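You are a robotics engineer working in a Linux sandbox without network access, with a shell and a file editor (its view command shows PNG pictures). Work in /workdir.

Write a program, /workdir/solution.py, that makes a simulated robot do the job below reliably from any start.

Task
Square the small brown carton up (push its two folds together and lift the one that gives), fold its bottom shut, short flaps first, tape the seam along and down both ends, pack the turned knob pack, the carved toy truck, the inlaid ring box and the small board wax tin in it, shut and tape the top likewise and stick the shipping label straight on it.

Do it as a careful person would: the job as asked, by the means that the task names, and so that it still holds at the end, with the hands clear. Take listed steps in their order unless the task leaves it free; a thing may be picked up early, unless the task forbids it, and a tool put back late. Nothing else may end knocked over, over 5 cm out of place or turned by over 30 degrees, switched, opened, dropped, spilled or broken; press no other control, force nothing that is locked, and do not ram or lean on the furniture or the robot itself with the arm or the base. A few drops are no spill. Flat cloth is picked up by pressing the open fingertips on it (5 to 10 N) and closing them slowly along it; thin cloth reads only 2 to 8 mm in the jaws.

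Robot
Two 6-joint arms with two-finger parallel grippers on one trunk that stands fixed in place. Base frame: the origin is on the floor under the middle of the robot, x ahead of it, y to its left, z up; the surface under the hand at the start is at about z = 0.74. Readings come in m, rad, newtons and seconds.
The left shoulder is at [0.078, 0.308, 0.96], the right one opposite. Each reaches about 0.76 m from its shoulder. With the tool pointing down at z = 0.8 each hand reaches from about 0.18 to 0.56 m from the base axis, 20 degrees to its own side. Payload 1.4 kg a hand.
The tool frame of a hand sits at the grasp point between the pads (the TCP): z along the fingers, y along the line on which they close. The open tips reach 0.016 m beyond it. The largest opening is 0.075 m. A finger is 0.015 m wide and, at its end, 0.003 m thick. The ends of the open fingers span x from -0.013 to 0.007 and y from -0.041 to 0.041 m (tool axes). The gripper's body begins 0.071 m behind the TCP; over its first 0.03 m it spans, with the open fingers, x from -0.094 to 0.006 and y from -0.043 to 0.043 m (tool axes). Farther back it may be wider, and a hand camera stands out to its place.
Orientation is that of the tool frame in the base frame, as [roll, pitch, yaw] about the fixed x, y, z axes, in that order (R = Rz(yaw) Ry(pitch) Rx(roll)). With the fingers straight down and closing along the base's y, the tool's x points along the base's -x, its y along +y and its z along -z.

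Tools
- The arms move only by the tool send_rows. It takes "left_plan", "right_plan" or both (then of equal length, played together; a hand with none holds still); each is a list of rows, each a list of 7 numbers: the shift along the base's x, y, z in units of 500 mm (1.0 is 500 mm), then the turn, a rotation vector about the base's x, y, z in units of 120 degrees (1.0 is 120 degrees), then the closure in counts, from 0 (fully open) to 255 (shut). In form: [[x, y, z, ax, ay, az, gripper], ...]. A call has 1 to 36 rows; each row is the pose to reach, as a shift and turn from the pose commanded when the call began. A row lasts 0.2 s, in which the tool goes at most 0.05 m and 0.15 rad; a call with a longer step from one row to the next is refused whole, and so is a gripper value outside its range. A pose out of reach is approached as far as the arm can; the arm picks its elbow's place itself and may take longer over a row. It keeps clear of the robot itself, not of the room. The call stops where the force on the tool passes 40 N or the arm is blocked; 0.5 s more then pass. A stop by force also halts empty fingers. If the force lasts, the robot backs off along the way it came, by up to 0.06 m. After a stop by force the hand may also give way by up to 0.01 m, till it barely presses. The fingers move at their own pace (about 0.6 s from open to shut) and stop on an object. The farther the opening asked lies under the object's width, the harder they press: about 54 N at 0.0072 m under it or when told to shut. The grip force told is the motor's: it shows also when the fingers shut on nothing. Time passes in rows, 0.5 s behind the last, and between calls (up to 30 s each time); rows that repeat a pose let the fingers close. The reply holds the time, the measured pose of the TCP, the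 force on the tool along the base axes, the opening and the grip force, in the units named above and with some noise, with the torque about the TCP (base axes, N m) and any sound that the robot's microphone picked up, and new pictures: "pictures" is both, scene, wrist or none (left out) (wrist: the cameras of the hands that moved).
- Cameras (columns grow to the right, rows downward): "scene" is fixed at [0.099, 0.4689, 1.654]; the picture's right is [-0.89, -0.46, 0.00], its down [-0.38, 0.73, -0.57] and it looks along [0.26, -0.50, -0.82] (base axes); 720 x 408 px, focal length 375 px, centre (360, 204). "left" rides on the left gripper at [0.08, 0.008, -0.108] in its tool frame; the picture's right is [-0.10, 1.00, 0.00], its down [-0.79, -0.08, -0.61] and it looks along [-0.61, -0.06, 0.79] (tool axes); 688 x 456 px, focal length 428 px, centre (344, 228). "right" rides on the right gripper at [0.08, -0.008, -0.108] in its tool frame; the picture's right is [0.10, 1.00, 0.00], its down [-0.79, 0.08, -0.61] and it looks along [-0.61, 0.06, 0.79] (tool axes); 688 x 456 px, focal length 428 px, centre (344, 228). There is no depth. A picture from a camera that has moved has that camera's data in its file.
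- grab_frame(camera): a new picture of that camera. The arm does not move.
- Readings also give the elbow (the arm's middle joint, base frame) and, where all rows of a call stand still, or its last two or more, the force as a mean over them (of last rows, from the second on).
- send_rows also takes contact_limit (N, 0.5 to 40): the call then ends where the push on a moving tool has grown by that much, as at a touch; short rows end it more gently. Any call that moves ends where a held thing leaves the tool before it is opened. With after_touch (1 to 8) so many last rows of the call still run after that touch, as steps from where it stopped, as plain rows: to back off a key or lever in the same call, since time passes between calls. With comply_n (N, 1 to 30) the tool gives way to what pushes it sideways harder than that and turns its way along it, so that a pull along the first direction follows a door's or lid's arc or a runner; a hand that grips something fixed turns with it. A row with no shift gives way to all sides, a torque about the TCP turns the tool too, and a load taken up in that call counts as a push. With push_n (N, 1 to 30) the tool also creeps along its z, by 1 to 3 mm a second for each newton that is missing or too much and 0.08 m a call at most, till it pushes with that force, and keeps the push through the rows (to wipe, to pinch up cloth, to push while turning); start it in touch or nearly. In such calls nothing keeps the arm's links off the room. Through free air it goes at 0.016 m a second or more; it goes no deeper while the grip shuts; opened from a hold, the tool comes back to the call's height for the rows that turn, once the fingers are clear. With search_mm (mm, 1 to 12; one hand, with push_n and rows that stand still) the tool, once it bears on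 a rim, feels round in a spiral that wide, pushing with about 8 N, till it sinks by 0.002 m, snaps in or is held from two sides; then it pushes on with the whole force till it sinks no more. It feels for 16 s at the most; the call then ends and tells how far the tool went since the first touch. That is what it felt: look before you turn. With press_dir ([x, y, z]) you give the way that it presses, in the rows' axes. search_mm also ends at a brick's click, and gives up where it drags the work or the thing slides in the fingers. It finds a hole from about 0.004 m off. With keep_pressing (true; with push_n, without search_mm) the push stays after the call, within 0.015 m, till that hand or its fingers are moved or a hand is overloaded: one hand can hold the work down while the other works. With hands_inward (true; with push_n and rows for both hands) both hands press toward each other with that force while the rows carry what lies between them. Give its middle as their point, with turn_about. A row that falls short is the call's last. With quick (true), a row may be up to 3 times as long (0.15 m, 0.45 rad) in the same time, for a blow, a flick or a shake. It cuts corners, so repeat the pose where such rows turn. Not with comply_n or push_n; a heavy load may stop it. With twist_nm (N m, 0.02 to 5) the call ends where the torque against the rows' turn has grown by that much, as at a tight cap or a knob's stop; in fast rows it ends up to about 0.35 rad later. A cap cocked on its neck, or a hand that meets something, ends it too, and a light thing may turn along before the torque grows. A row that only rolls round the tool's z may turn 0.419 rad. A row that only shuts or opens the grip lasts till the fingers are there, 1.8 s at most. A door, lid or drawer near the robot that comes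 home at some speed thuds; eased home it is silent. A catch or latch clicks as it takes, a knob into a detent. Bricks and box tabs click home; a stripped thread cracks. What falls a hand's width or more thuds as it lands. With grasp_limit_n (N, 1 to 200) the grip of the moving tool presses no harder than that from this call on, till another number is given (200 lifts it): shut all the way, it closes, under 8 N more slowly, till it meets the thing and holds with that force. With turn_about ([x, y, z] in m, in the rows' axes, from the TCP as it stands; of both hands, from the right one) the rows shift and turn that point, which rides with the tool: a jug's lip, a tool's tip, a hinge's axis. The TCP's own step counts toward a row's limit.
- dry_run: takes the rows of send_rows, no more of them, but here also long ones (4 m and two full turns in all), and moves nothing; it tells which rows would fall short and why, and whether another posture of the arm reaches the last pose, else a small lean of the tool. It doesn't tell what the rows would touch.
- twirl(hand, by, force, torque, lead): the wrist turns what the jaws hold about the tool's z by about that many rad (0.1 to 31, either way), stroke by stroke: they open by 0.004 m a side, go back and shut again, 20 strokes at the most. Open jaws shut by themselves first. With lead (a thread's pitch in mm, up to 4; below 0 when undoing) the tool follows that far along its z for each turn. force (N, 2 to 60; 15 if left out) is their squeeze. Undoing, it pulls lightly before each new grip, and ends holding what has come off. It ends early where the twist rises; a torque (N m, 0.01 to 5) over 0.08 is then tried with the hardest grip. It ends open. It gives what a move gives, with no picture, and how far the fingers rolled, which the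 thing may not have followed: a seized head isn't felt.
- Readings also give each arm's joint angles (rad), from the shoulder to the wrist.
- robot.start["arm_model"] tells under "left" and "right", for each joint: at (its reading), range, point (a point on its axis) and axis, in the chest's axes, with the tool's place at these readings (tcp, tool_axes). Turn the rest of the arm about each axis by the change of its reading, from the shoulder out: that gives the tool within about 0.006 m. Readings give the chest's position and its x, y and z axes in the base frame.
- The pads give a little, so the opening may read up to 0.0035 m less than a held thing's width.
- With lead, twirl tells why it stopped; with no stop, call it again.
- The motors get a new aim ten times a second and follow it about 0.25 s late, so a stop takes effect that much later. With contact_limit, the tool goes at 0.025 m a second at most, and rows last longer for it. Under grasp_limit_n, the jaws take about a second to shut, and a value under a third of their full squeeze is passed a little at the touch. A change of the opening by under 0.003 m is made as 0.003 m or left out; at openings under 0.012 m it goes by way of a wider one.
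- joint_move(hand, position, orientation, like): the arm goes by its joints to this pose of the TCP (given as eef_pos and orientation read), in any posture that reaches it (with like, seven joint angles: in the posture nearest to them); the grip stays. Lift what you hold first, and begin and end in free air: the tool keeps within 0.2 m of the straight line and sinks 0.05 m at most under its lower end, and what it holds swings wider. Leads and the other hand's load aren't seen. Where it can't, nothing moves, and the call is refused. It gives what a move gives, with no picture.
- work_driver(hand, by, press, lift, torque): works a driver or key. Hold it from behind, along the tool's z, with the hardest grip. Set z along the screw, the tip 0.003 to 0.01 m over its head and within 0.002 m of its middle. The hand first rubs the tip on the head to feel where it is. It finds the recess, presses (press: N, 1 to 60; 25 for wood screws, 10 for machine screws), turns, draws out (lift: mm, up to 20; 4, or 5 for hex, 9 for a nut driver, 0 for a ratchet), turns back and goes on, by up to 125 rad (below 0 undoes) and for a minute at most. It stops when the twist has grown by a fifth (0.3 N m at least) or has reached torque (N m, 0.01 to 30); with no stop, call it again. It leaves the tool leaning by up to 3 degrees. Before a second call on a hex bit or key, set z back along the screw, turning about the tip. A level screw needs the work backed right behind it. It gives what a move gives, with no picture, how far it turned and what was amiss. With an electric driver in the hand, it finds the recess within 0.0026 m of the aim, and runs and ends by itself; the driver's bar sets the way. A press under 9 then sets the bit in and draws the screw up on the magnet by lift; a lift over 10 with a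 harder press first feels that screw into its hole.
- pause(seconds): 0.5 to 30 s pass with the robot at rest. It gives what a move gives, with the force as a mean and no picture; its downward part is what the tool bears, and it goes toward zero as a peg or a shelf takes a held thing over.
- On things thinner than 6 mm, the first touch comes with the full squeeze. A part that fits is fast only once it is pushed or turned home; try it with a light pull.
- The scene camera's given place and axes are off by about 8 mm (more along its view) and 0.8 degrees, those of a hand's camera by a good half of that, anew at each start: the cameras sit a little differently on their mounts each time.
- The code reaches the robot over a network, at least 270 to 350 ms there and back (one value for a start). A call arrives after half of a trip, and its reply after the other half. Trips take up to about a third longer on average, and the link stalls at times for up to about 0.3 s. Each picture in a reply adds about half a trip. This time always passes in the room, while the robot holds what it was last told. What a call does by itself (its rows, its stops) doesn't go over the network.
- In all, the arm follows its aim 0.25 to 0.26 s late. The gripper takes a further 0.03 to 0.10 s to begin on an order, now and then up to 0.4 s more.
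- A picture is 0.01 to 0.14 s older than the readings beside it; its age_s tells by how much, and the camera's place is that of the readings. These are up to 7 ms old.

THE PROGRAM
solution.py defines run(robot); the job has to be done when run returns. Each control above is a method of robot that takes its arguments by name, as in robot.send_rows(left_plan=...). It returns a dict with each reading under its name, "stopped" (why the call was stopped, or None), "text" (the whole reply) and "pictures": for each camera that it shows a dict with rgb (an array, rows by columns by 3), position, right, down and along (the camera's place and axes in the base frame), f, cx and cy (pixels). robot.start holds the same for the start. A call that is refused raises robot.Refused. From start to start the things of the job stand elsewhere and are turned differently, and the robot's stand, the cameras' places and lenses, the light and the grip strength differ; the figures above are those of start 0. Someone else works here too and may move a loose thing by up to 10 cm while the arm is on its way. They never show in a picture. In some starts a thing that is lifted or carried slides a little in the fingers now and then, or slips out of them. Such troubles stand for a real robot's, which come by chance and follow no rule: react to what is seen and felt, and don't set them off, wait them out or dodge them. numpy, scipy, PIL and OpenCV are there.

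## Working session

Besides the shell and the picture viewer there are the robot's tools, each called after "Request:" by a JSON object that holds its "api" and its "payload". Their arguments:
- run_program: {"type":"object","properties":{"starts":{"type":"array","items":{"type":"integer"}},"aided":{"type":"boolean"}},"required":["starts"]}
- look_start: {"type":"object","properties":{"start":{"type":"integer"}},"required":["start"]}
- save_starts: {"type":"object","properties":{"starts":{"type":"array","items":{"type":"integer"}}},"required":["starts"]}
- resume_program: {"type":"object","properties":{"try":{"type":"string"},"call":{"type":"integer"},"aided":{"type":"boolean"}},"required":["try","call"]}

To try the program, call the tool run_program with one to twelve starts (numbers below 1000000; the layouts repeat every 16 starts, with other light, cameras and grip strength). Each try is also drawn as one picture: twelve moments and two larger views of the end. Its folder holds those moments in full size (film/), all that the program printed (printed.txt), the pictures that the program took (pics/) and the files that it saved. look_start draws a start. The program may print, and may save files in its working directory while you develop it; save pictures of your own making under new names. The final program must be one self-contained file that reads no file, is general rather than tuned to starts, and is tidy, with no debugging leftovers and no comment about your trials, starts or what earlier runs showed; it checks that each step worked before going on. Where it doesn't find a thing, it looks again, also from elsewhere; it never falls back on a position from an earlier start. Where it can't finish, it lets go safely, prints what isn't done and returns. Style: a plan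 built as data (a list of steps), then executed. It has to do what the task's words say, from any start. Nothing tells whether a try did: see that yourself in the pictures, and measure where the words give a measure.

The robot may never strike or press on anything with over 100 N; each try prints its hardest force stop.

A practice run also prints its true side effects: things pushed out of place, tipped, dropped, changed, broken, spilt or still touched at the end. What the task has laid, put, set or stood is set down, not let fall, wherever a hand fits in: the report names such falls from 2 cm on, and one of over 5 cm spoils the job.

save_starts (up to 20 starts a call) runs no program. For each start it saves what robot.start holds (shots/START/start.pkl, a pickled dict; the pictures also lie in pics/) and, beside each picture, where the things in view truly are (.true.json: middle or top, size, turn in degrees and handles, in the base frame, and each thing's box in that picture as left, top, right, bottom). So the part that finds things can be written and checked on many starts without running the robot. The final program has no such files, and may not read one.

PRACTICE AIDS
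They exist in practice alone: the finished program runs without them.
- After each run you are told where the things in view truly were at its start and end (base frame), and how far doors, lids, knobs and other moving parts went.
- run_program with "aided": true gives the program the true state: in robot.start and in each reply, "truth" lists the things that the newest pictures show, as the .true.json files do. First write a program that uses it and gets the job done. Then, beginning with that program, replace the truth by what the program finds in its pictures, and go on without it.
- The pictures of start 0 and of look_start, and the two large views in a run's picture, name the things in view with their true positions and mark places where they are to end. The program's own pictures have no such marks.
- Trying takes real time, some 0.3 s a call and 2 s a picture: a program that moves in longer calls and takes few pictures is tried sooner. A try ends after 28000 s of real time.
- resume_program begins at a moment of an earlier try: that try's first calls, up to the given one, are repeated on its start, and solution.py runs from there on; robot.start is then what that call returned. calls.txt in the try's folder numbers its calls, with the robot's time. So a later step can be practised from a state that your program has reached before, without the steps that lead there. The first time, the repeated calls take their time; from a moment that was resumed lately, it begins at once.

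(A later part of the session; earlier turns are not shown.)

```bash
cd /workdir && cat fin/f_holds.py
```

```text
# ---------------------------------------------------------------- how the hands stand to the work

def lack(have, want, unit_of_lack):
    """By how much values fall short of what is wanted, as one number."""
    return norm(np.maximum(want - np.asarray(have), 0)) / unit_of_lack


def between(a, b, share): return a + (b - a) * share


class Room:
    """What a piece of work has to keep clear of: boxes, the table's near edge, and the robot with its arms' joint offsets."""

    def __init__(self, boxes, near, offsets): self.boxes, self.near, self.offsets = boxes, near, offsets
    def keeps(self, points, mm): return lack(distance(points, self.boxes), mm / 1000, 0.006)
    def bears(self, points, mm): return lack(np.asarray(points)[..., 0], self.near + mm / 1000, 0.005)

    def strain(self, ways, work=(), mm=7):
        """What stands against the hands being at these waypoints, with the boxes of the work about them."""
        strain, arms = [], []
        for hand, way in ways.items():
            q, margin = way.solve(hand)
            give = jacobian(hand, q, way.pt).T @ way.F / STIFF
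            aims = q - self.offsets[hand] + np.outer((0, 1) if way.F.any() else 0, give)
            arms.append([balls(hand, aim) for aim in aims])
            points = hand_points(way.gap / 1000)
            P = way.p + (points[points[:, 2] < -0.01] - way.pt) @ way.R.T
            strain += [lack(np.r_[margin - 0.02, to_limits(aims).min(0)], 0.14, 0.05), lack(-abs(give), -0.14, 0.02),
                       lack(min(leeway(hand, *arm) for arm in arms[-1]), 0.011, 0.004), lack(arms[-1][0][0][3:5, 0], 0.07, 0.015),
                       lack(P[:, 2], TABLE + 0.008, 0.004), self.keeps(P, 15), lack(distance(P, work), mm / 1000, 0.004),
                       lack(arm_room(hand, q, [*self.boxes, *work]), 0.015, 0.005)]
        return strain + [lack([apart(*a[k], *b[k]) for k in (0, -1)], 0.011, 0.005) for a, b in itertools.combinations(arms, 2)]


class Sweep(Room):
    """Gathers the points near the table that a piece of work passes through."""

    def __init__(self, *holds):
        super().__init__([], 0, dict.fromkeys(HANDS, 0))
        self.points = np.zeros((0, 3))
        for hold in holds: hold.strains(self)

    def keeps(self, points, mm):
        self.points = np.vstack([self.points, points[points[:, 2] < TABLE + 0.09]])
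        return 0


class Hold:
    """The hands' waypoints for one piece of work. CHOICES is what is free in them: a likely value and a spread each."""
    CHOICES = {}

    def __init__(self, x, **given):
        vars(self).update(zip(self.CHOICES, x), choices=x, **given)

    @classmethod
    def suited(cls, room, start=(), **given):
        """The choices that strain the arms least; .left_over tells what strain remains."""
        likely, spread = np.array(list(cls.CHOICES.values()), float).T
        first = (np.r_[start, likely[len(start):]] - likely) / spread + 0.3
        fit = least_squares(lambda u: np.r_[cls(likely + u * spread, **given).strains(room), 0.5 * u], first, max_nfev=25, ftol=0.005)
        hold = cls(likely + fit.x * spread, **given)
        hold.left_over = fit.fun[:-len(likely)].max()
        return hold


class Dragging(Hold):
    """Both fingertips press on the flat carton and slide it towards the spot goal, 40 degrees at a time."""
    CHOICES = dict(way_x=(0, 0.04), way_y=(0, 0.04), way_yaw=(0, 12), left_x=(-30, 40), left_y=(20, 40), left_tilt=(18, 6), left_roll=(0, 30),
                   right_x=(140, 40), right_y=(-20, 40), right_tilt=(8, 8), right_roll=(0, 30))
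    MIDDLE, HALF = 75, V(160, 97)       # the x of what is pressed on, and its usable half sizes
    PRESS, PULL = 7, 2.8                # N

    @property
    def part(self): return 1 / math.ceil(abs(self.goal[2] - self.carton.spot[2]) / 40 + 0.01)

    def spot(self, share):
        bulge = V(self.way_x, self.way_y, self.way_yaw) * 4 * share * (1 - share)
        return shifted(between(shifted(self.carton.spot, self.MIDDLE), shifted(self.goal, self.MIDDLE), share) + bulge, -self.MIDDLE)

    def press(self, hand, share, up=0, effort=0, pull=ZERO):
        x, y, tilt, roll = (getattr(self, f'{hand}_{part}') for part in ('x', 'y', 'tilt', 'roll'))
        p = on_table(*self.spot(share))(x, y, BOARD + (BOARD if self.carton.lying else self.carton.rim) + up)
        return Way(p, tool(heading(p - shoulder(hand)), tilt, roll), 0, pull - UP * effort * self.PRESS)

    def strains(self, room):
        tips = V((self.left_x, self.left_y), (self.right_x, self.right_y))
        strain = [lack(-outside(tips - V(self.MIDDLE, 0), self.HALF), 0, 5), lack(norm(tips[0] - tips[1]), 150, 15), lack((-self.left_tilt, -self.right_tilt), -28, 2)]
        for share in np.linspace(0, 1, 7)[1:]:
            carton = self.carton.but(spot=self.spot(share))
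            strain += [room.keeps(skin(carton.boxes(), 0.04), 15), room.bears(carton.frame(self.MIDDLE), 60)]
        for share, up in ((0, 30), (0, 0), (self.part / 2, 0), (self.part, 0), (self.part, 30)):
            ways = {hand: self.press(hand, share, up, 1) for hand in HANDS}
            strain += room.strain(ways) + [room.bears([way.p for way in ways.values()], 25)]
        return strain


class Turning(Dragging):
    """The same on the shut upper end of the standing carton."""
    CHOICES = {**Dragging.CHOICES, 'way_x': (0, 0.01), 'way_y': (0, 0.01), 'left_x': (-75, 20), 'left_y': (0, 20), 'right_x': (75, 20), 'right_y': (0, 20)}
    MIDDLE, HALF, PRESS, PULL = 0, V(90, 45), 4.5, 3.4


class Squaring(Hold):
    """The left fingertip pins the lower layer of the flat carton; the right one lifts the far fold and pushes it over."""
    CHOICES = dict(pin_x=(-25, 18), az=(75, 10), tilt=(35, 3), fold_az=(180, 12), fold_tilt=(29, 3))
    FOLD_Y, OVER = -45, 137

    def pin(self, y, z, push=0):
        at = self.carton.frame
        return Way(at(self.pin_x, y, z), at.R @ tool(self.az, self.tilt, self.az + 3), 0, at.along(0, max(push - 5, 0) / 4, -push))

    def unpinned(self): return self.pin(-142, 22)

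    def fold(self, angle, push=0, out=0):
        at = self.carton.frame; R = at.R @ Ry(-angle)
        r, under = np.interp(angle, (0, 90), (148, 137)) + out, np.interp(angle, (0, 6, 60), (1.5, 7.4, 4))
        force = at.along(-max(sin(angle), angle < 90), 0, cos(angle) * (0.5 if angle < 90 else 1)) * push
        return Way(at(110, self.FOLD_Y, BOARD) + R @ V(r, 0, -under) / 1000, at.R @ tool(self.fold_az, self.fold_tilt, self.fold_az - 90), 0, force)

    def strains(self, room):
        at, pin = self.carton.frame, self.pin(-124, 3, 10)
        strain = [room.bears([at(self.pin_x, -135), at(275, self.FOLD_Y)], 15), room.bears(at(0, 0), 60)]
        for angle in (2, 90, 120, self.OVER):
            boxes = self.carton.but(skew=angle).boxes()
            strain += room.strain({'left': pin, 'right': self.fold(angle, 3)}, boxes, 2) + [room.keeps(skin(boxes, 0.04), 10)]
        return strain + room.strain({'left': self.unpinned(), 'right': self.fold(60)})


class Raising(Hold):
    """The left hand pinches the lying carton's upper long flap, lifts the carton by it and stands it up at the spot goal."""
    CHOICES = dict(x=(0, 25), az=(45, 8), dip=(16, 4), roll=(90, 5), yaw_share=(0.3, 0.3), way_x=(0, 0.04), way_y=(0, 0.04))

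    def state(self, angle):
        """The frame of the carton's middle when it has been turned up by angle."""
        k, height = angle / 90, self.carton.but(lying=False).rim - HEIGHT / 2
        x, y = between(self.carton.middle.origin[:2], self.goal[:2], k) + V(self.way_x, self.way_y) * 4 * k * (1 - k)
        yaw = between(self.carton.spot[2], self.goal[2], k + (self.yaw_share - 0.5) * 4 * k * (1 - k))
        z = height * sin(angle) + (WIDTH / 2 + BOARD) * cos(angle) + np.interp(angle, (0, 20, 80, 90), (0, 14, 20, 0))
        return Frame(on_table(x, y)(0, 0, z), Rz(yaw) @ Rx(90 - angle))

    def bent(self, angle): return np.interp(angle, (0, 30, 80, 90), (self.dip, 2, 4, 0))

    def pinch(self, angle, gap=0):
        middle, bent = self.state(angle), self.bent(angle)
        flap = -bent if angle else self.carton.upper[2]
        hinge = V(self.x + WIDTH / 2 * cos(self.carton.skew), WIDTH / 2 * sin(self.carton.skew) + BOARD / 2, HEIGHT / 2)
        return Way(middle(*hinge + 63 * V(0, -sin(flap), cos(flap))), middle.R @ Rx(-90 - bent) @ tool(self.az, 90, self.roll), gap, pt=ZERO)

    def strains(self, room):
        strain = []
        for angle in (0, 30, 60, 90):
            middle = self.state(angle); boxes = panels(middle, self.carton.skew, self.carton.upper, self.carton.lower)
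            strain += room.strain({'left': self.pinch(angle)}, boxes[:7] + boxes[8:], 3)
            strain += [room.keeps(skin(boxes, 0.04), 20), room.bears(middle.origin, 60)]
        return strain + room.strain({'left': self.pinch(0, 40).back(60)}) + room.strain({'left': self.pinch(90, 40).back(45)})


class Shifting(Raising):
    """The same pinch moves the standing carton to the spot goal. While it stands on its flaps it is lifted a little."""

    def bent(self, angle): return 0

    def state(self, angle):
        at, lift = on_table(*between(self.carton.spot, self.goal, angle / 90)), 12 * (0 < angle < 90 and self.carton.lower.min() < 45)
        return Frame(at(0, 0, self.carton.rim - HEIGHT / 2 + lift), at.R)


class Folding(Hold):
    """Both hands push a pair of facing flaps in, so that their pushes on the light carton cancel.

    CREASE is the greatest torque that such a flap takes, in N mm. It is pushed to the angle DEEP and springs back
    to REST. A flap that is folded already is braced against BRACE mm from its hinge.
    """

    def hinge(self, hand):
        """The frame of a hand's flap: x along the hinge, y into the carton, z up."""
        at, k = self.carton.frame, self.FLAPS[hand]
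        R, reach = at.R @ Rz(90 * k), LENGTH / 2 if k % 2 else WIDTH / 2
        return Frame(at.origin + R @ V(self.shift * (1 if k < 2 else -1), -reach - BOARD / 2, self.carton.rim - BOARD * (k % 2)) / 1000, R)

    def reach(self, angle): return np.interp(angle, (30, min(self.DEEP, 130)), (60, self.r))

    def push(self, hand, angle, effort=0, out=0, shear=0, lift=0):
        """The fingertip on a flap at this angle. An effort of 1 is the force that the crease usually takes."""
        hinge, along, normal = self.hinge(hand), V(0, sin(angle), cos(angle)), V(0, -cos(angle), sin(angle))
        inward, aside, yaw, back = (getattr(self, f'{hand}_{part}', 0) for part in ('inward', 'aside', 'yaw', 'back'))
        R = hinge.R @ Rx(inward - np.interp(angle, (85, 130), (0, back))) @ Ry(aside) @ Rz(yaw) @ DOWN
        force = effort * self.CREASE * np.interp(angle, (0, 10, 24, 45, 80, 110), (0.2, 0.55, 1, 1, 0.65, 0.45)) / self.reach(angle)
        return Way(hinge(*along * (self.reach(angle) + lift) + normal * (3.5 + out)), R, 0, hinge.along(*-force * normal - V(shear, 0, 0)))

    def brace(self, hand, effort):
        """The fingertip on a folded flap, which it presses flat so that the carton stays while the other flap is pushed."""
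        return self.push(hand, 90, lift=self.BRACE - self.reach(90)).but(F=self.hinge(hand).along(0, 2.5, -14) * effort)

    def felt(self, hand, arm):
        """How far a hand has folded its flap, with what effort, and by how much its tip has sunk towards the hinge."""
        _, y, z = self.hinge(hand).local(arm.pose()[0])
        angle = heading((z, y)) + 4; usual = self.push(hand, angle, 1).F
        return angle, arm.exerts() @ usual / (usual @ usual), self.reach(angle) - math.hypot(y, z)

    def folded(self, angle): return self.carton.with_flaps(list(self.FLAPS.values()), angle)

    def strains(self, room):
        boxes = self.carton.boxes()
        strain = [room.bears(corners(boxes[::3]).mean(1), 10), room.keeps(skin(boxes[::3], 0.04), 20)]
        for angle, effort, out in ((0, 0, 20), (52, 1.2, 0), (82, 1.2, 0), (self.DEEP, 1, 0))[:3 + (self.DEEP > 90)]:
            ways = {hand: self.push(hand, angle, effort, out) for hand in HANDS}
            flaps = enumerate(self.folded(angle).boxes()[1::3])
            work = [backed(flap, 25) if k in self.FLAPS.values() else backed(backed(flap, -90), self.CLEAR) for k, flap in flaps if k in self.FLAPS.values() or k % 2 == 0]
            strain += room.strain(ways, work, 3)
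        return strain


class ShortFolding(Folding):
    CHOICES = dict(shift=(20, 15), r=(39, 4), left_inward=(18, 10), left_aside=(-3, 10), left_yaw=(-20, 30), left_back=(18, 8),
                   right_inward=(-4, 10), right_aside=(-10, 10), right_yaw=(-108, 40), right_back=(14, 8))
    FLAPS, CREASE, DEEP, REST, BRACE, CLEAR = {'left': 3, 'right': 1}, 320, 147, 84, 8, 9
    SHELL = np.vstack([finger_points(0, side, range(22, 62, 3)) for side in (-1, 1)]) - TIP

    def strains(self, room):
        flaps, deepest = self.folded(self.DEEP - 9).boxes()[1::3], {k: self.push(hand, self.DEEP - 9) for hand, k in self.FLAPS.items()}
        return super().strains(room) + [lack(distance(way.p + self.SHELL @ way.R.T, [backed(flaps[k], 25)]).min(), 0.001, 0.0015) for k, way in deepest.items()]


class LongFolding(Folding):
    CHOICES = dict(shift=(0, 12), r=(52, 3), left_inward=(35, 8), left_aside=(15, 12), left_yaw=(-80, 40),
                   right_inward=(38, 8), right_aside=(0, 12), right_yaw=(-45, 40))
    FLAPS, CREASE, DEEP, REST, BRACE, CLEAR = {'left': 2, 'right': 0}, 470, 84, 50, 52, 4


class Taping(Hold):
    """The right hand rolls the gun up the carton's +x wall, along the seam and down the other wall, and tips it to cut.
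    The left hand first keeps the long flaps shut, and then steadies the carton from beside the tape."""
    CHOICES = dict(rise=(80, 4), fall=(40, 1), shut_x=(-55, 12), shut_tilt=(24, 5), steady_x=(-10, 25), steady_y=(50, 5),
                   steady_az=(-40, 25), steady_tilt=(25, 5), steady_roll=(-40, 40))
    LOW, END, PAUSE = 66, LENGTH / 2 + BOARD + 10, 52       # the roller: how far down the walls, x at the walls, x while the left hand shifts
    CUT, GIVE = 20, 7       # the tipping that brings the blade to the wall; how far gun and fingers give under the roller's push, mm
    ROLLER_AT, off = GUN_GRIP.local(ROLLER / 1000) / 1000, ZERO     # off: by how much the roller has been felt to stand off, mm

    def roller(self, x, down, force=ZERO, tipped=0):
        """The roller at x, down mm below where it rolls on the top. The gun leans up from the seam less and less."""
        at, lean = self.carton.frame, np.interp(x, (-115, self.PAUSE), (self.fall, self.rise)) + tipped
        p = at(*self.off + V(x, 0, self.carton.rim + BOARD + 10 - down))
        return Way(p, at.R @ Ry(lean) @ Rx(90) @ GUN_GRIP.R, 0, at.R @ force, self.ROLLER_AT)

    def miss(self, arm):
        """How far an arm's roller stands from its goal, along the carton's axes."""
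        return (arm.pose(self.ROLLER_AT)[0] - arm.goal(self.ROLLER_AT).p) @ self.carton.frame.R * 1000

    def shut(self, up, gap, force=ZERO):
        at = self.carton.frame
        return Way(at(self.shut_x, 0, self.carton.rim + BOARD + up), at.R @ tool(0, self.shut_tilt), gap, at.R @ force)

    def steady(self, up, force=ZERO):
        at = self.carton.frame
        return Way(at(self.steady_x, self.steady_y, self.carton.rim + BOARD + up),
                   at.R @ tool(self.steady_az, self.steady_tilt, self.steady_roll), 0, at.R @ force)

    def gun(self, way):
        R = way.R @ GUN_GRIP.R.T
        return Frame(way.p - R @ ROLLER / 1000, R)

    def strains(self, room):
        shut, steady, push = self.shut(0, 40, V(3, 0, -16)), self.steady(0, V(-3, 0, -16)), V(5.5, 0, 0)
        strain = room.strain({'left': self.shut(50, 75)})
        midway = self.roller(self.PAUSE, 0, -5 * UP)
        for left, right in ((shut, self.roller(self.END + 20, self.LOW)), (shut, self.roller(self.END, 0, -push)), (self.shut(25, 40), midway),
                            (self.steady(30), midway), (steady, self.roller(-30, 0, -6 * UP)), (steady, self.roller(-self.END, 0, push)),
                            (steady, self.roller(-self.END, self.LOW, push)), (steady, self.roller(-self.END - 12, 30)),
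                            (steady, self.roller(-self.END - 22, self.LOW, ZERO, self.CUT))):
            gun = self.gun(right); points = gun.origin + GUN_SKIN @ gun.R.T / 1000
            strain += room.strain({'left': left, 'right': right}) + [room.keeps(points, 15), lack(distance(points, [SHELF]), 0.02, 0.005)]
            strain.append(lack(distance(left.p + (hand_points(left.gap / 1000) - TIP) @ left.R.T, gun_boxes(gun)), 0.012, 0.004))
        return strain


class Tipping(Hold):
    """Both hands squeeze the shut end of the carton, each with one open finger, and lay it down at the spot goal."""
    CHOICES = dict(lean=(45, 3), first=(50, 5), last=(-15, 5))

    def squeeze(self, hand, angle, force=0, out=0):
        s = SIDE[hand]
        at = on_table(*between(shifted(self.carton.spot, 0, -48), shifted(self.goal, 0, -6), angle / 90))
        R = at.R @ Rx(between(self.first, self.last, angle / 90)) @ tool(90 - 90 * s, self.lean, -90 * s)
        z = 126 * sin(angle) + 120 * cos(angle) + 12 * sin(2 * angle)
        finger = TIP - V(0, 0.0375, 0) * np.sign(R[:, 1] @ at.along(s))
        return Way(at(-s * (LENGTH / 2 + BOARD + out), 0, z), R, 75, at.along(s * force), finger)

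    def strains(self, room):
        walls = self.carton.boxes()[::3]
        strain = [room.bears(corners(walls).mean(1), 10), room.keeps(skin(walls, 0.04), 20)]
        for angle, out in ((0, 25), (0, 0), (45, 0), (90, 0), (90, 25)):
            strain += room.strain({hand: self.squeeze(hand, angle, 7 * (out == 0), out) for hand in HANDS})
        return strain


class Labelling(Hold):
    """The left hand pinches the jutting end of the label at the spot feeder, peels it off and lays it along the carton's seam.
    The right fingertip keeps it there while the left fingers let go."""
    CHOICES = dict(x=(0, 6), az=(0, 14), dip=(15, 4), lay_dip=(33, 3), dab_az=(130, 25), dab_tilt=(18, 5), dab_roll=(90, 40))
    HALF = LABEL[1] / 2
    aside, askew = 0, 0     # by how much the held label has been seen to be off, in mm and degrees

    def pinch(self, at, back, up, dip, gap=0):
        """The fingers on the end of a label, which is back mm behind the frame at and up mm above it."""
        return Way(at(self.x, -back, up), at.R @ Rx(-dip) @ tool(90 + self.az, 90, self.roll), gap, pt=ZERO)

    def peel(self, share, gap=0):
        back, up, dip = (np.interp(share, (0, 0.5, 1), marks) for marks in ((self.HALF, 50, 60), (4, 35, 85), (self.dip, 28, 28)))
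        return self.pinch(on_table(*self.feeder), back, LABEL_HEIGHT + up, dip, gap)

    def lay(self, angle, gap=0):
        """The label's far end lies in its place, and the held one is raised about it by this angle."""
        at, back = self.carton.frame, (LABEL[1] - 2) * cos(angle)
        end = Frame(at(self.HALF - back, -self.aside, self.carton.rim + BOARD), at.R @ Rz(-90 - self.askew))
        return self.pinch(end, 0, LABEL[1] * sin(angle), self.lay_dip, gap)

    def hanging(self, x):
        """The label as a box while it hangs over the carton: its held end's place, and its turn and slope."""
        end = Frame(self.carton.frame(*x[:3]), self.carton.frame.R @ Rz(x[3]) @ Ry(x[4]))
        return [end.box((self.HALF, 0, 0), LABEL, Rz(90))]

    def dab(self, x, y, up=0, force=0):
        at = self.carton.frame
        return Way(at(x, y, self.carton.rim + BOARD + up), at.R @ tool(self.dab_az, self.dab_tilt, self.dab_roll), 0, -UP * force)

    def strains(self, room):
        boxes = self.carton.boxes()
        strain = [room.bears(corners(boxes[::3]).mean(1), 10), room.keeps(skin(boxes[::3], 0.04), 20)]
        for way in (self.peel(0, 30).back(40), self.peel(0, 30), self.peel(1)):
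            strain += room.strain({'left': way}, boxes, 12)
        for ways in ({'left': self.lay(55)}, {'left': self.lay(7), 'right': self.dab(25, 0, 0, 6)}, {'left': self.lay(7, 8).back(35)},
                     {'right': self.dab(-50, 28, 0, 6)}, {'right': self.dab(50, 28, 0, 6)}):
            strain += room.strain(ways, boxes, 2)
        return strain


class Arrangement(Hold):
    """Where the carton lies to be squared, where it stands to be shut and taped, and where it is tipped and laid down."""
    PARTS = (Squaring, Raising, ShortFolding, LongFolding, Taping, ShortFolding, LongFolding, Taping, Tipping, Raising)
    CHOICES = dict(flat_x=(0.44, 0.04), flat_y=(-0.1, 0.04), flat_yaw=(-85, 12), x=(0.42, 0.04), y=(-0.12, 0.04), yaw=(-35, 12),
                   tip_x=(0, 0.025), tip_y=(0, 0.025), tip_yaw=(-40, 12), laid_x=(0, 25), laid_y=(-20, 25), laid_yaw=(-5, 10),
                   **{f'{k} {name}': choice for k, part in enumerate(PARTS) for name, choice in part.CHOICES.items()})

    def __init__(self, x, **given):
        super().__init__(x, **given)
        self.flat, self.standing = V(self.flat_x, self.flat_y, self.flat_yaw), V(self.x, self.y, self.yaw)
        self.tipping = self.standing + V(self.tip_x, self.tip_y, self.tip_yaw)
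        self.laid = shifted(self.tipping, self.laid_x, self.laid_y, self.laid_yaw)

    def holds(self):
        shut, ends = V(90, 90, 90, 90), V(0, 85, 0, 85)
        inverted, upright = Carton(self.standing, False, 90), Carton(self.standing, False, 90, lower=shut)
        cartons = (Carton(self.flat), Carton(self.flat, skew=87), inverted, inverted.but(upper=ends), inverted, upright,
                   upright.but(upper=ends), upright, inverted.but(spot=self.tipping, upper=shut), Carton(self.laid, skew=90, lower=shut))
        for k, (part, carton) in enumerate(zip(self.PARTS, cartons)):
            x = [getattr(self, f'{k} {name}') for name in part.CHOICES]
            goal = {Raising: self.standing, Tipping: self.laid}.get(part, carton.spot)
            yield (k, *x, *carton.spot, *goal), part(x, carton=carton, goal=goal)

    def strains(self, room):
        for key, hold in self.holds():
            if key not in self.known: self.known[key] = hold.strains(room)
        return [s for key, _ in self.holds() for s in self.known[key]]
```

```bash
cd /workdir && cat fin/h_carry.py fin/i_carton.py
```

```text
# ---------------------------------------------------------------- carrying things

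TAKEN_AT = {'knob pack': V(0, 0, 29), 'toy truck': V(0, 0, 31), 'ring box': V(0, 0, 29), 'wax tin': V(0, 0, 25), 'gun': V(-75, -18, 25)}
JAWS = {'knob pack': 48, 'toy truck': 28, 'ring box': 52, 'wax tin': 56, 'gun': 23}     # a thing's width between the pads, mm
GENTLE_SQUEEZE = 20     # N
WEIGHT = {'gun': (V(30, -5, 25), 4), **{name: (V(0, 0, 18), 1) for name in GOODS}}      # where its weight acts, and that weight


def grips(name, tilts, point=None):
    """The tool's places on a thing, at these tilts and from each side that the thing can be taken from."""
    point = TAKEN_AT[name] if point is None else point
    return [Frame(Rz(az) @ point / 1000, tool(az, tilt)) for az in range(0, 360, max(SYMMETRY[name], 30)) for tilt in tilts]


def grasp(spot, grip, gap=None, up=0):
    """The waypoint at which the hand has the grip on a thing at spot."""
    at = on_table(*spot)
    return Way(at(*grip.origin * 1000) + UP * up / 1000, at.R @ grip.R, gap, pt=ZERO)


def wide(name): return min(JAWS[name] + 32, 75)
def eyeing(way): return way.but(p=way.p + UP * 0.03 + way.R @ V(0.04, 0, -0.07))


def awkwardness(room, hand, name, spot, grip):
    """How much stands against a hand taking a thing from spot, or leaving it there, with this grip."""
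    way = grasp(spot, grip, wide(name))
    if way.solve(hand)[1] < 0: return 50
    tips = way.p + hand_points(way.gap / 1000)[:len(FINGER)] @ way.R.T
    strain = [s for w in (way, way.back(50), eyeing(way)) for s in room.strain({hand: w})]
    return norm(strain + [room.keeps(tips, 10)]) + 0.5 * (1 + way.R[2, 2])


def pick(job, name, choose):
    """Takes a thing up from the table. choose() gives the awkwardness, the hand, the grip and whatever goes with them."""
    sought = False
    for _ in range(7):
        cost, *choice = choose()
        if cost > 14: raise Trouble(f'there is no way to move the {name}')
        hand, grip = choice[:2]; arm = job.arms[hand]
        job.rest(OTHER[hand])
        job.go(hand, eyeing(grasp(job.spots[name], grip, 75)))
        spot = job.spot_of(name, [job.eyes.look(hand)], job.spots[name])
        sought = spot is None and not sought
        if sought: job.find(name)
        if sought or spot is not None and job.note(name, spot) > 0.02: continue
        way = grasp(job.spots[name], grip, wide(name))
        job.move({hand: way.back(45)}, hold=1); job.settle(hand)
        if job.move({hand: [way.back(k) for k in (34, 23, 13, 8, 4, 0)]}, hold=1) and norm(arm.pose(ZERO)[0] - way.p) < 0.012:
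            job.move({hand: way.but(gap=0)}, hold=5, grasp_limit_n=FULL_SQUEEZE if name == 'gun' else GENTLE_SQUEEZE)
        if arm.opening == 0 and (abs(arm.gap - JAWS[name]) < 7 if name == 'gun' else arm.gap > 20):
            arm.load = grip.local(WEIGHT[name][0] / 1000) / 1000, WEIGHT[name][1]
            arm.held = grip.local(GUN_SKIN / 1000 if name == 'gun' else skin(shape(name, ZERO)) - UP * TABLE) / 1000
            job.holding[hand] = name, grip, job.spots[name]
            if job.withdraw({hand: way.but(gap=0).back(0, 55)}, hold=1) and arm.holds(): return choice
        arm.release()
        job.move({hand: Way(gap=75)}, hold=2); job.withdraw({hand: way.but(gap=75).back(30, 45)})
    raise Trouble(f'the {name} cannot be picked up')


def lost(job, name, hand):
    """Whether a thing has slipped out of the hand. It is then taken to lie below that hand."""
    if job.arms[hand].holds(): return False
    job.arms[hand].release()
    job.spots[name] = V(*job.arms[hand].pose(ZERO)[0][:2], 0)
    return True


def bring(job, name, hand, way):
    """Takes the hand that holds a thing to a waypoint. False where the thing slipped out on the way."""
    try:
        job.go(hand, way, job.boxes(name), turn=0.1)
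    except Trouble:
        if job.arms[hand].holds(): raise
    return not lost(job, name, hand)


def put(job, name, hand, grip, spot):
    """Sets the thing in a hand down at spot. False where it slipped out on the way."""
    if not bring(job, name, hand, grasp(spot, grip, up=45)): return False
    job.move({hand: grasp(spot, grip, up=12)}, step=15, hold=1); job.settle(hand)
    if lost(job, name, hand): return False
    job.arms[hand].release()
    job.move({hand: grasp(spot, grip, up=-1)}, step=5, hold=1)
    job.move({hand: grasp(spot, grip, wide(name))}, hold=3)
    job.withdraw({hand: grasp(spot, grip).back(30, 35)})
    job.spots[name] = V(*spot)
    return True


def set_down(job, hand):
    """Sets the thing in a hand down where it was taken from."""
    name, grip, spot = job.holding[hand]
    if not put(job, name, hand, grip, spot): job.find(name)


def carry(job, name, choose):
    """Moves a thing. choose() gives the awkwardness, the hand, the grip and the spot to take it to."""
    for _ in range(4):
        if put(job, name, *pick(job, name, choose)): return
        job.find(name)
    raise Trouble(f'the {name} keeps slipping')


def free_spots(job, name, about, yaws, points=np.zeros((0, 3))):
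    """Spots on the table where a thing stands clear of the others and of the points: nearest to about first, tight ones last."""
    others, (right, left), tight = job.boxes(name), job.sides, []
    places = itertools.product(np.arange(job.near + 0.035, 0.64, 0.02), np.arange(right + 0.04, left - 0.035, 0.02))
    for (x, y), yaw in itertools.product(sorted(places, key=lambda place: norm(place - about[:2]))[:400], yaws):
        own = shape(name, (x, y, yaw)); edges = skin(own[:1])
        if max(job.near - edges[:, 0].min(), right - edges[:, 1].min(), edges[:, 1].max() - left) > -0.005: continue
        clear = distance(skin(own), others).min()
        if clear > 0.012 and distance(points, own).min(initial=1) > 0.028:
            if clear > 0.025: yield V(x, y, yaw)
            else: tight.append(V(x, y, yaw))
    yield from tight


def best_move(job, name, spots, further=lambda spot: 0):
    """The least awkwardness, and its hand, grip and spot, for moving a thing to one of the spots; earlier ones are preferred."""
    room, best = job.room(name), (40,)
    hands, tilts = (['right'], range(-10, 31, 10)) if name == 'gun' else (HANDS, range(-30, 41, 10))
    takes = sorted(((awkwardness(room, hand, name, job.spots[name], grip), hand, grip) for hand in hands for grip in grips(name, tilts)), key=lambda t: t[0])
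    for k, spot in enumerate(spots):
        if k * 0.004 + takes[0][0] > best[0] - 0.3: break
        later = further(spot) + k * 0.004 + 3 * math.exp((job.near - spot[0]) / 0.03)
        for cost, hand, grip in takes:
            if later + cost < min(best[0], 14):
                best = min(best, (later + cost + awkwardness(room, hand, name, spot, grip), hand, grip, spot), key=lambda b: b[0])
    job.log_choice(name, best)
    return best


def clear_away(job, points, names):
    """Moves those of the named things away that stand among the points."""
    for name in sorted(set(names) & set(job.spots), key=lambda name: -job.spots[name][1]):
        if distance(points, shape(name, job.spots[name])).min() < 0.02:
            about = job.spots[name] + V(0, -0.05 if name == 'gun' else 0.05, 0)
            yaws = (40, 20, 0, -20) if name == 'gun' else (*about[2] + V(0, 45, -45, 90, -90), 0, 90)
            carry(job, name, lambda: best_move(job, name, free_spots(job, name, about, yaws, points)))
            job.rest()


def lay_gun_ready(job, sweep):
    """Turns the gun on the table so that the right hand can take the grip for taping."""
    def regrip(spot): return awkwardness(job.room('gun'), 'right', 'gun', spot, GUN_GRIP)
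    if regrip(job.spots['gun']) > 1.5:
        carry(job, 'gun', lambda: best_move(job, 'gun', free_spots(job, 'gun', V(0.38, -0.56), (50, 35, 65), sweep.points), regrip))


def return_gun(job):
    """Puts the gun back where it lay at first."""
    def at_home(spot): return norm(spot[:2] - job.gun_home[:2]) < 0.03 and abs(wrap(spot[2] - job.gun_home[2])) < 17
    def spots(): return filter(at_home, itertools.chain([job.gun_home], free_spots(job, 'gun', job.gun_home, job.gun_home[2] + V(0, 12, -12))))
    for _ in range(3):
        job.find('gun')
        if at_home(job.spots['gun']): return
        carry(job, 'gun', lambda: best_move(job, 'gun', spots()))
    raise Trouble('the gun is not back in its place')

# ---------------------------------------------------------------- squaring the carton

CREASE_SETS = 7         # seconds for which a crease is held, so that it springs back less


def fixtures(job): return job.room('carton', 'gun', *GOODS)


def arrange(job):
    """Chooses where on the table each piece of work is done."""
    plans = []
    for start in ((), (0.41, -0.26, -100, 0.38, -0.2, -35), (0.42, -0.2, -125, 0.39, -0.14, -42), (0.38, -0.2, -80, 0.35, -0.17, -45)):
        plans.append(Arrangement.suited(fixtures(job), start, known={}))
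        if plans[-1].left_over < 1.9: break
    job.layout = min(plans, key=lambda plan: plan.left_over)
    job.layout.known.clear()
    job.log_layout(plans)


def fit_to_square(job):
    return job.hold(Squaring).left_over < 1.2 and job.hold(Raising, carton=job.carton.but(skew=90), goal=job.layout.standing).left_over < 1.2


def make_room(job, *holds):
    """Moves away what stands in the way of these holds and of the layout's work that is still to come."""
    planned = [hold for _, hold in job.layout.holds()][2 * (not job.carton.lying):]
    clear_away(job, Sweep(*planned, *holds).points, ('gun', *GOODS))


def slide(job, kind, goal, will_do):
    """Slides the carton under both fingertips until it is at goal, or near it where will_do says that it will do."""
    for _ in range(8):
        off = job.carton.spot - goal
        if (norm(off[:2]) < 0.01 and abs(off[2]) < 3) or (norm(off[:2]) < 0.03 and abs(off[2]) < 10 and will_do(job)): return
        make_room(job, job.hold(kind, fixtures(job), goal=goal))
        hold = job.hold(kind, goal=goal)
        job.gather({hand: hold.press(hand, 0, 30) for hand in HANDS})
        job.play({hand: [hold.press(hand, 0, 8), hold.press(hand, 0, 0, 1)] for hand in HANDS}, step=5, hold=2)
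        shares, ways = np.linspace(0, hold.part, 9), {hand: [] for hand in HANDS}
        for hand, (last, share) in itertools.product(HANDS, zip(shares, shares[1:])):
            step = hold.press(hand, share).p - hold.press(hand, last).p
            ways[hand].append(hold.press(hand, share, 0, 1, hold.PULL * step / (norm(step) + 0.0002)))
        job.play(ways, step=8, hold=2)
        for _ in range(3):
            misses = {hand: (hold.press(hand, hold.part).p - arm.pose()[0]) * V(1, 1, 0) for hand, arm in job.arms.items()}
            job.log_text(str([fmt(m[:2] * 1000) for m in misses.values()]))
            if max(map(norm, misses.values())) < 0.005: break
            ways = {hand: [hold.press(hand, hold.part, 0, 0, ways[hand][-1].F + 130 * miss)] for hand, miss in misses.items()}
            job.play(ways, hold=2)
        job.play({hand: hold.press(hand, hold.part, 0, 0.7).but(p=arm.pose()[0]) for hand, arm in job.arms.items()})
        job.withdraw({hand: hold.press(hand, hold.part, 40) for hand in HANDS})
        job.carton = job.carton.but(spot=hold.spot(hold.part))
        job.see_carton()
    raise Trouble('the carton does not slide into place')


def pin_lower_layer(job, hold):
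    """Feels with the left fingertip for the narrow ledge by which the lower layer juts out, and presses on it."""
    def height(y):
        trace, job.trace = job.trace, False
        job.move({'left': [job.left.goal().back(0, 14), hold.pin(y - 5, 22)]}, step=12)
        job.move({'left': [hold.pin(y - 2, 13), hold.pin(y, 7), *(hold.pin(y, 7, push) for push in (1.3, 2.7, 4))]}, step=4, hold=1)
        job.trace = trace
        return (job.left.pose()[0][2] - TABLE) * 1000

    def on_ledge(z): return 1.3 < z - np.median(heights[:3]) < 4.8

    y, heights = -137, [height(-139), height(-137)]
    while y < -108 and heights[-1] < np.median(heights[:3]) + 4.8 and not all(map(on_ledge, heights[-3:])):
        y += 2; heights.append(height(y))
    job.log_text(f'ledge {y} {fmt(heights, 1)}')
    for back in (0, 2, 3.5, 1, 5):
        if on_ledge(height(y - back) if back else heights[-1]):
            job.move({'left': [hold.pin(y - back, 6, push) for push in (7, 11)]}, hold=1)
            job.log_text(f'  {back} {(job.left.pose()[0][2] - TABLE) * 1000:.1f}')
            return True
    return False


def push_over(job, hold):
    """Lifts the far fold with the right fingertip and pushes it over, as far as it takes to spring back upright."""
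    job.move({'right': [hold.fold(0, 0, 18).back(0, 5), hold.fold(0, 0, 15).but(F=-1.5 * UP)]}, step=4, hold=1)
    floor = UP * (job.right.pose()[0][2] - TABLE - 0.001)
    def arc(angles, push): return {'right': [way.but(p=way.p + floor) for way in (hold.fold(angle, push) for angle in angles)]}

    job.move(arc([0], 2), step=4, hold=1)
    job.move(arc((3, 6, 12, 20, 30), 3), step=8)
    job.move(arc((45, 60, 75, 90, 105, 120, hold.OVER), 3), step=12)
    job.call('pause', seconds=CREASE_SETS)
    job.move(arc((120, 105, 90, 75, 60), 0), step=12)


def square(job):
    """Pins the lower layer, lifts the far fold and pushes it past upright, so that the carton springs back to square."""
    for _ in range(4):
        if job.carton.skew > 75: return
        if job.carton.skew < 20: slide(job, Dragging, job.layout.flat, fit_to_square)
        make_room(job)
        flat, hold = job.carton, job.hold(Squaring)
        job.gather({'left': hold.unpinned(), 'right': hold.fold(0, 0, 22).back(0, 25)})
        if pin_lower_layer(job, hold):
            push_over(job, hold)
            job.carton = job.carton.but(skew=90)
        job.withdraw({'left': hold.unpinned()})
        job.see_carton(otherwise=[flat])
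    raise Trouble('the carton does not open')


def carry_by_flap(job, hold):
    """Pinches a long flap, and takes the carton by it to where it is to stand."""
    job.rest('right')
    job.gather({'left': hold.pinch(0, 44).back(60)})
    job.move({'left': hold.pinch(0, 44)}, step=15, hold=1)
    job.move({'left': hold.pinch(0, 0)}, hold=3)
    if not 1.2 < job.left.gap < 6: raise Trouble('the flap is not between the fingers')
    job.move({'left': [hold.pinch(angle) for angle in range(10, 91, 10)]}, step=12, turn=0.08, hold=1)
    job.move({'left': hold.pinch(90, 40)}, hold=2)
    job.withdraw({'left': hold.pinch(90, 40).back(55)})
    job.carton = job.carton.but(spot=hold.goal, lying=False)
    job.see_carton(otherwise=[hold.carton])


def stand_up(job):
    """Stands the lying carton on its far end."""
    if job.carton.lying:
        make_room(job)
        carry_by_flap(job, job.hold(Raising, goal=job.layout.standing))
    if job.carton.lying: raise Trouble('the carton does not stand')


def bring_back(job):
    """Takes the open carton back to its place where it has strayed from it."""
    off = job.carton.spot - job.layout.standing
    if (norm(off[:2]) > 0.032 or abs(off[2]) > 11) and job.carton.upper[2] < 25:
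        hold = job.hold(Shifting, goal=job.layout.standing)
        if hold.left_over < 6: carry_by_flap(job, hold)


def lay_down(job):
    """Lays the carton that stands on its open end on its side."""
    if job.carton.lying: return
    slide(job, Turning, job.layout.tipping, lambda job: job.hold(Tipping, goal=job.layout.laid).left_over < 1.5)
    hold, standing = job.hold(Tipping, goal=job.layout.laid), job.carton
    def both(*step): return {hand: hold.squeeze(hand, *step) for hand in HANDS}

    job.gather(both(0, 0, 30))
    job.play(both(0, 0, 12), step=10)
    job.play(both(0, 2), step=6, hold=1)
    job.play(both(0, 7), hold=2)
    job.play({hand: [hold.squeeze(hand, angle, 7) for angle in range(15, 91, 15)] for hand in HANDS}, step=12, turn=0.08, hold=1)
    job.play({hand: [hold.squeeze(hand, 90), hold.squeeze(hand, 90, 0, 20)] for hand in HANDS}, step=10, hold=1)
    job.withdraw({hand: hold.squeeze(hand, 90, 0, 25).back(20, 40) for hand in HANDS})
    job.carton = Carton(hold.goal, skew=90, lower=standing.upper)
    job.see_carton(otherwise=[standing])
    if not job.carton.lying: raise Trouble('the carton does not tip over')
```

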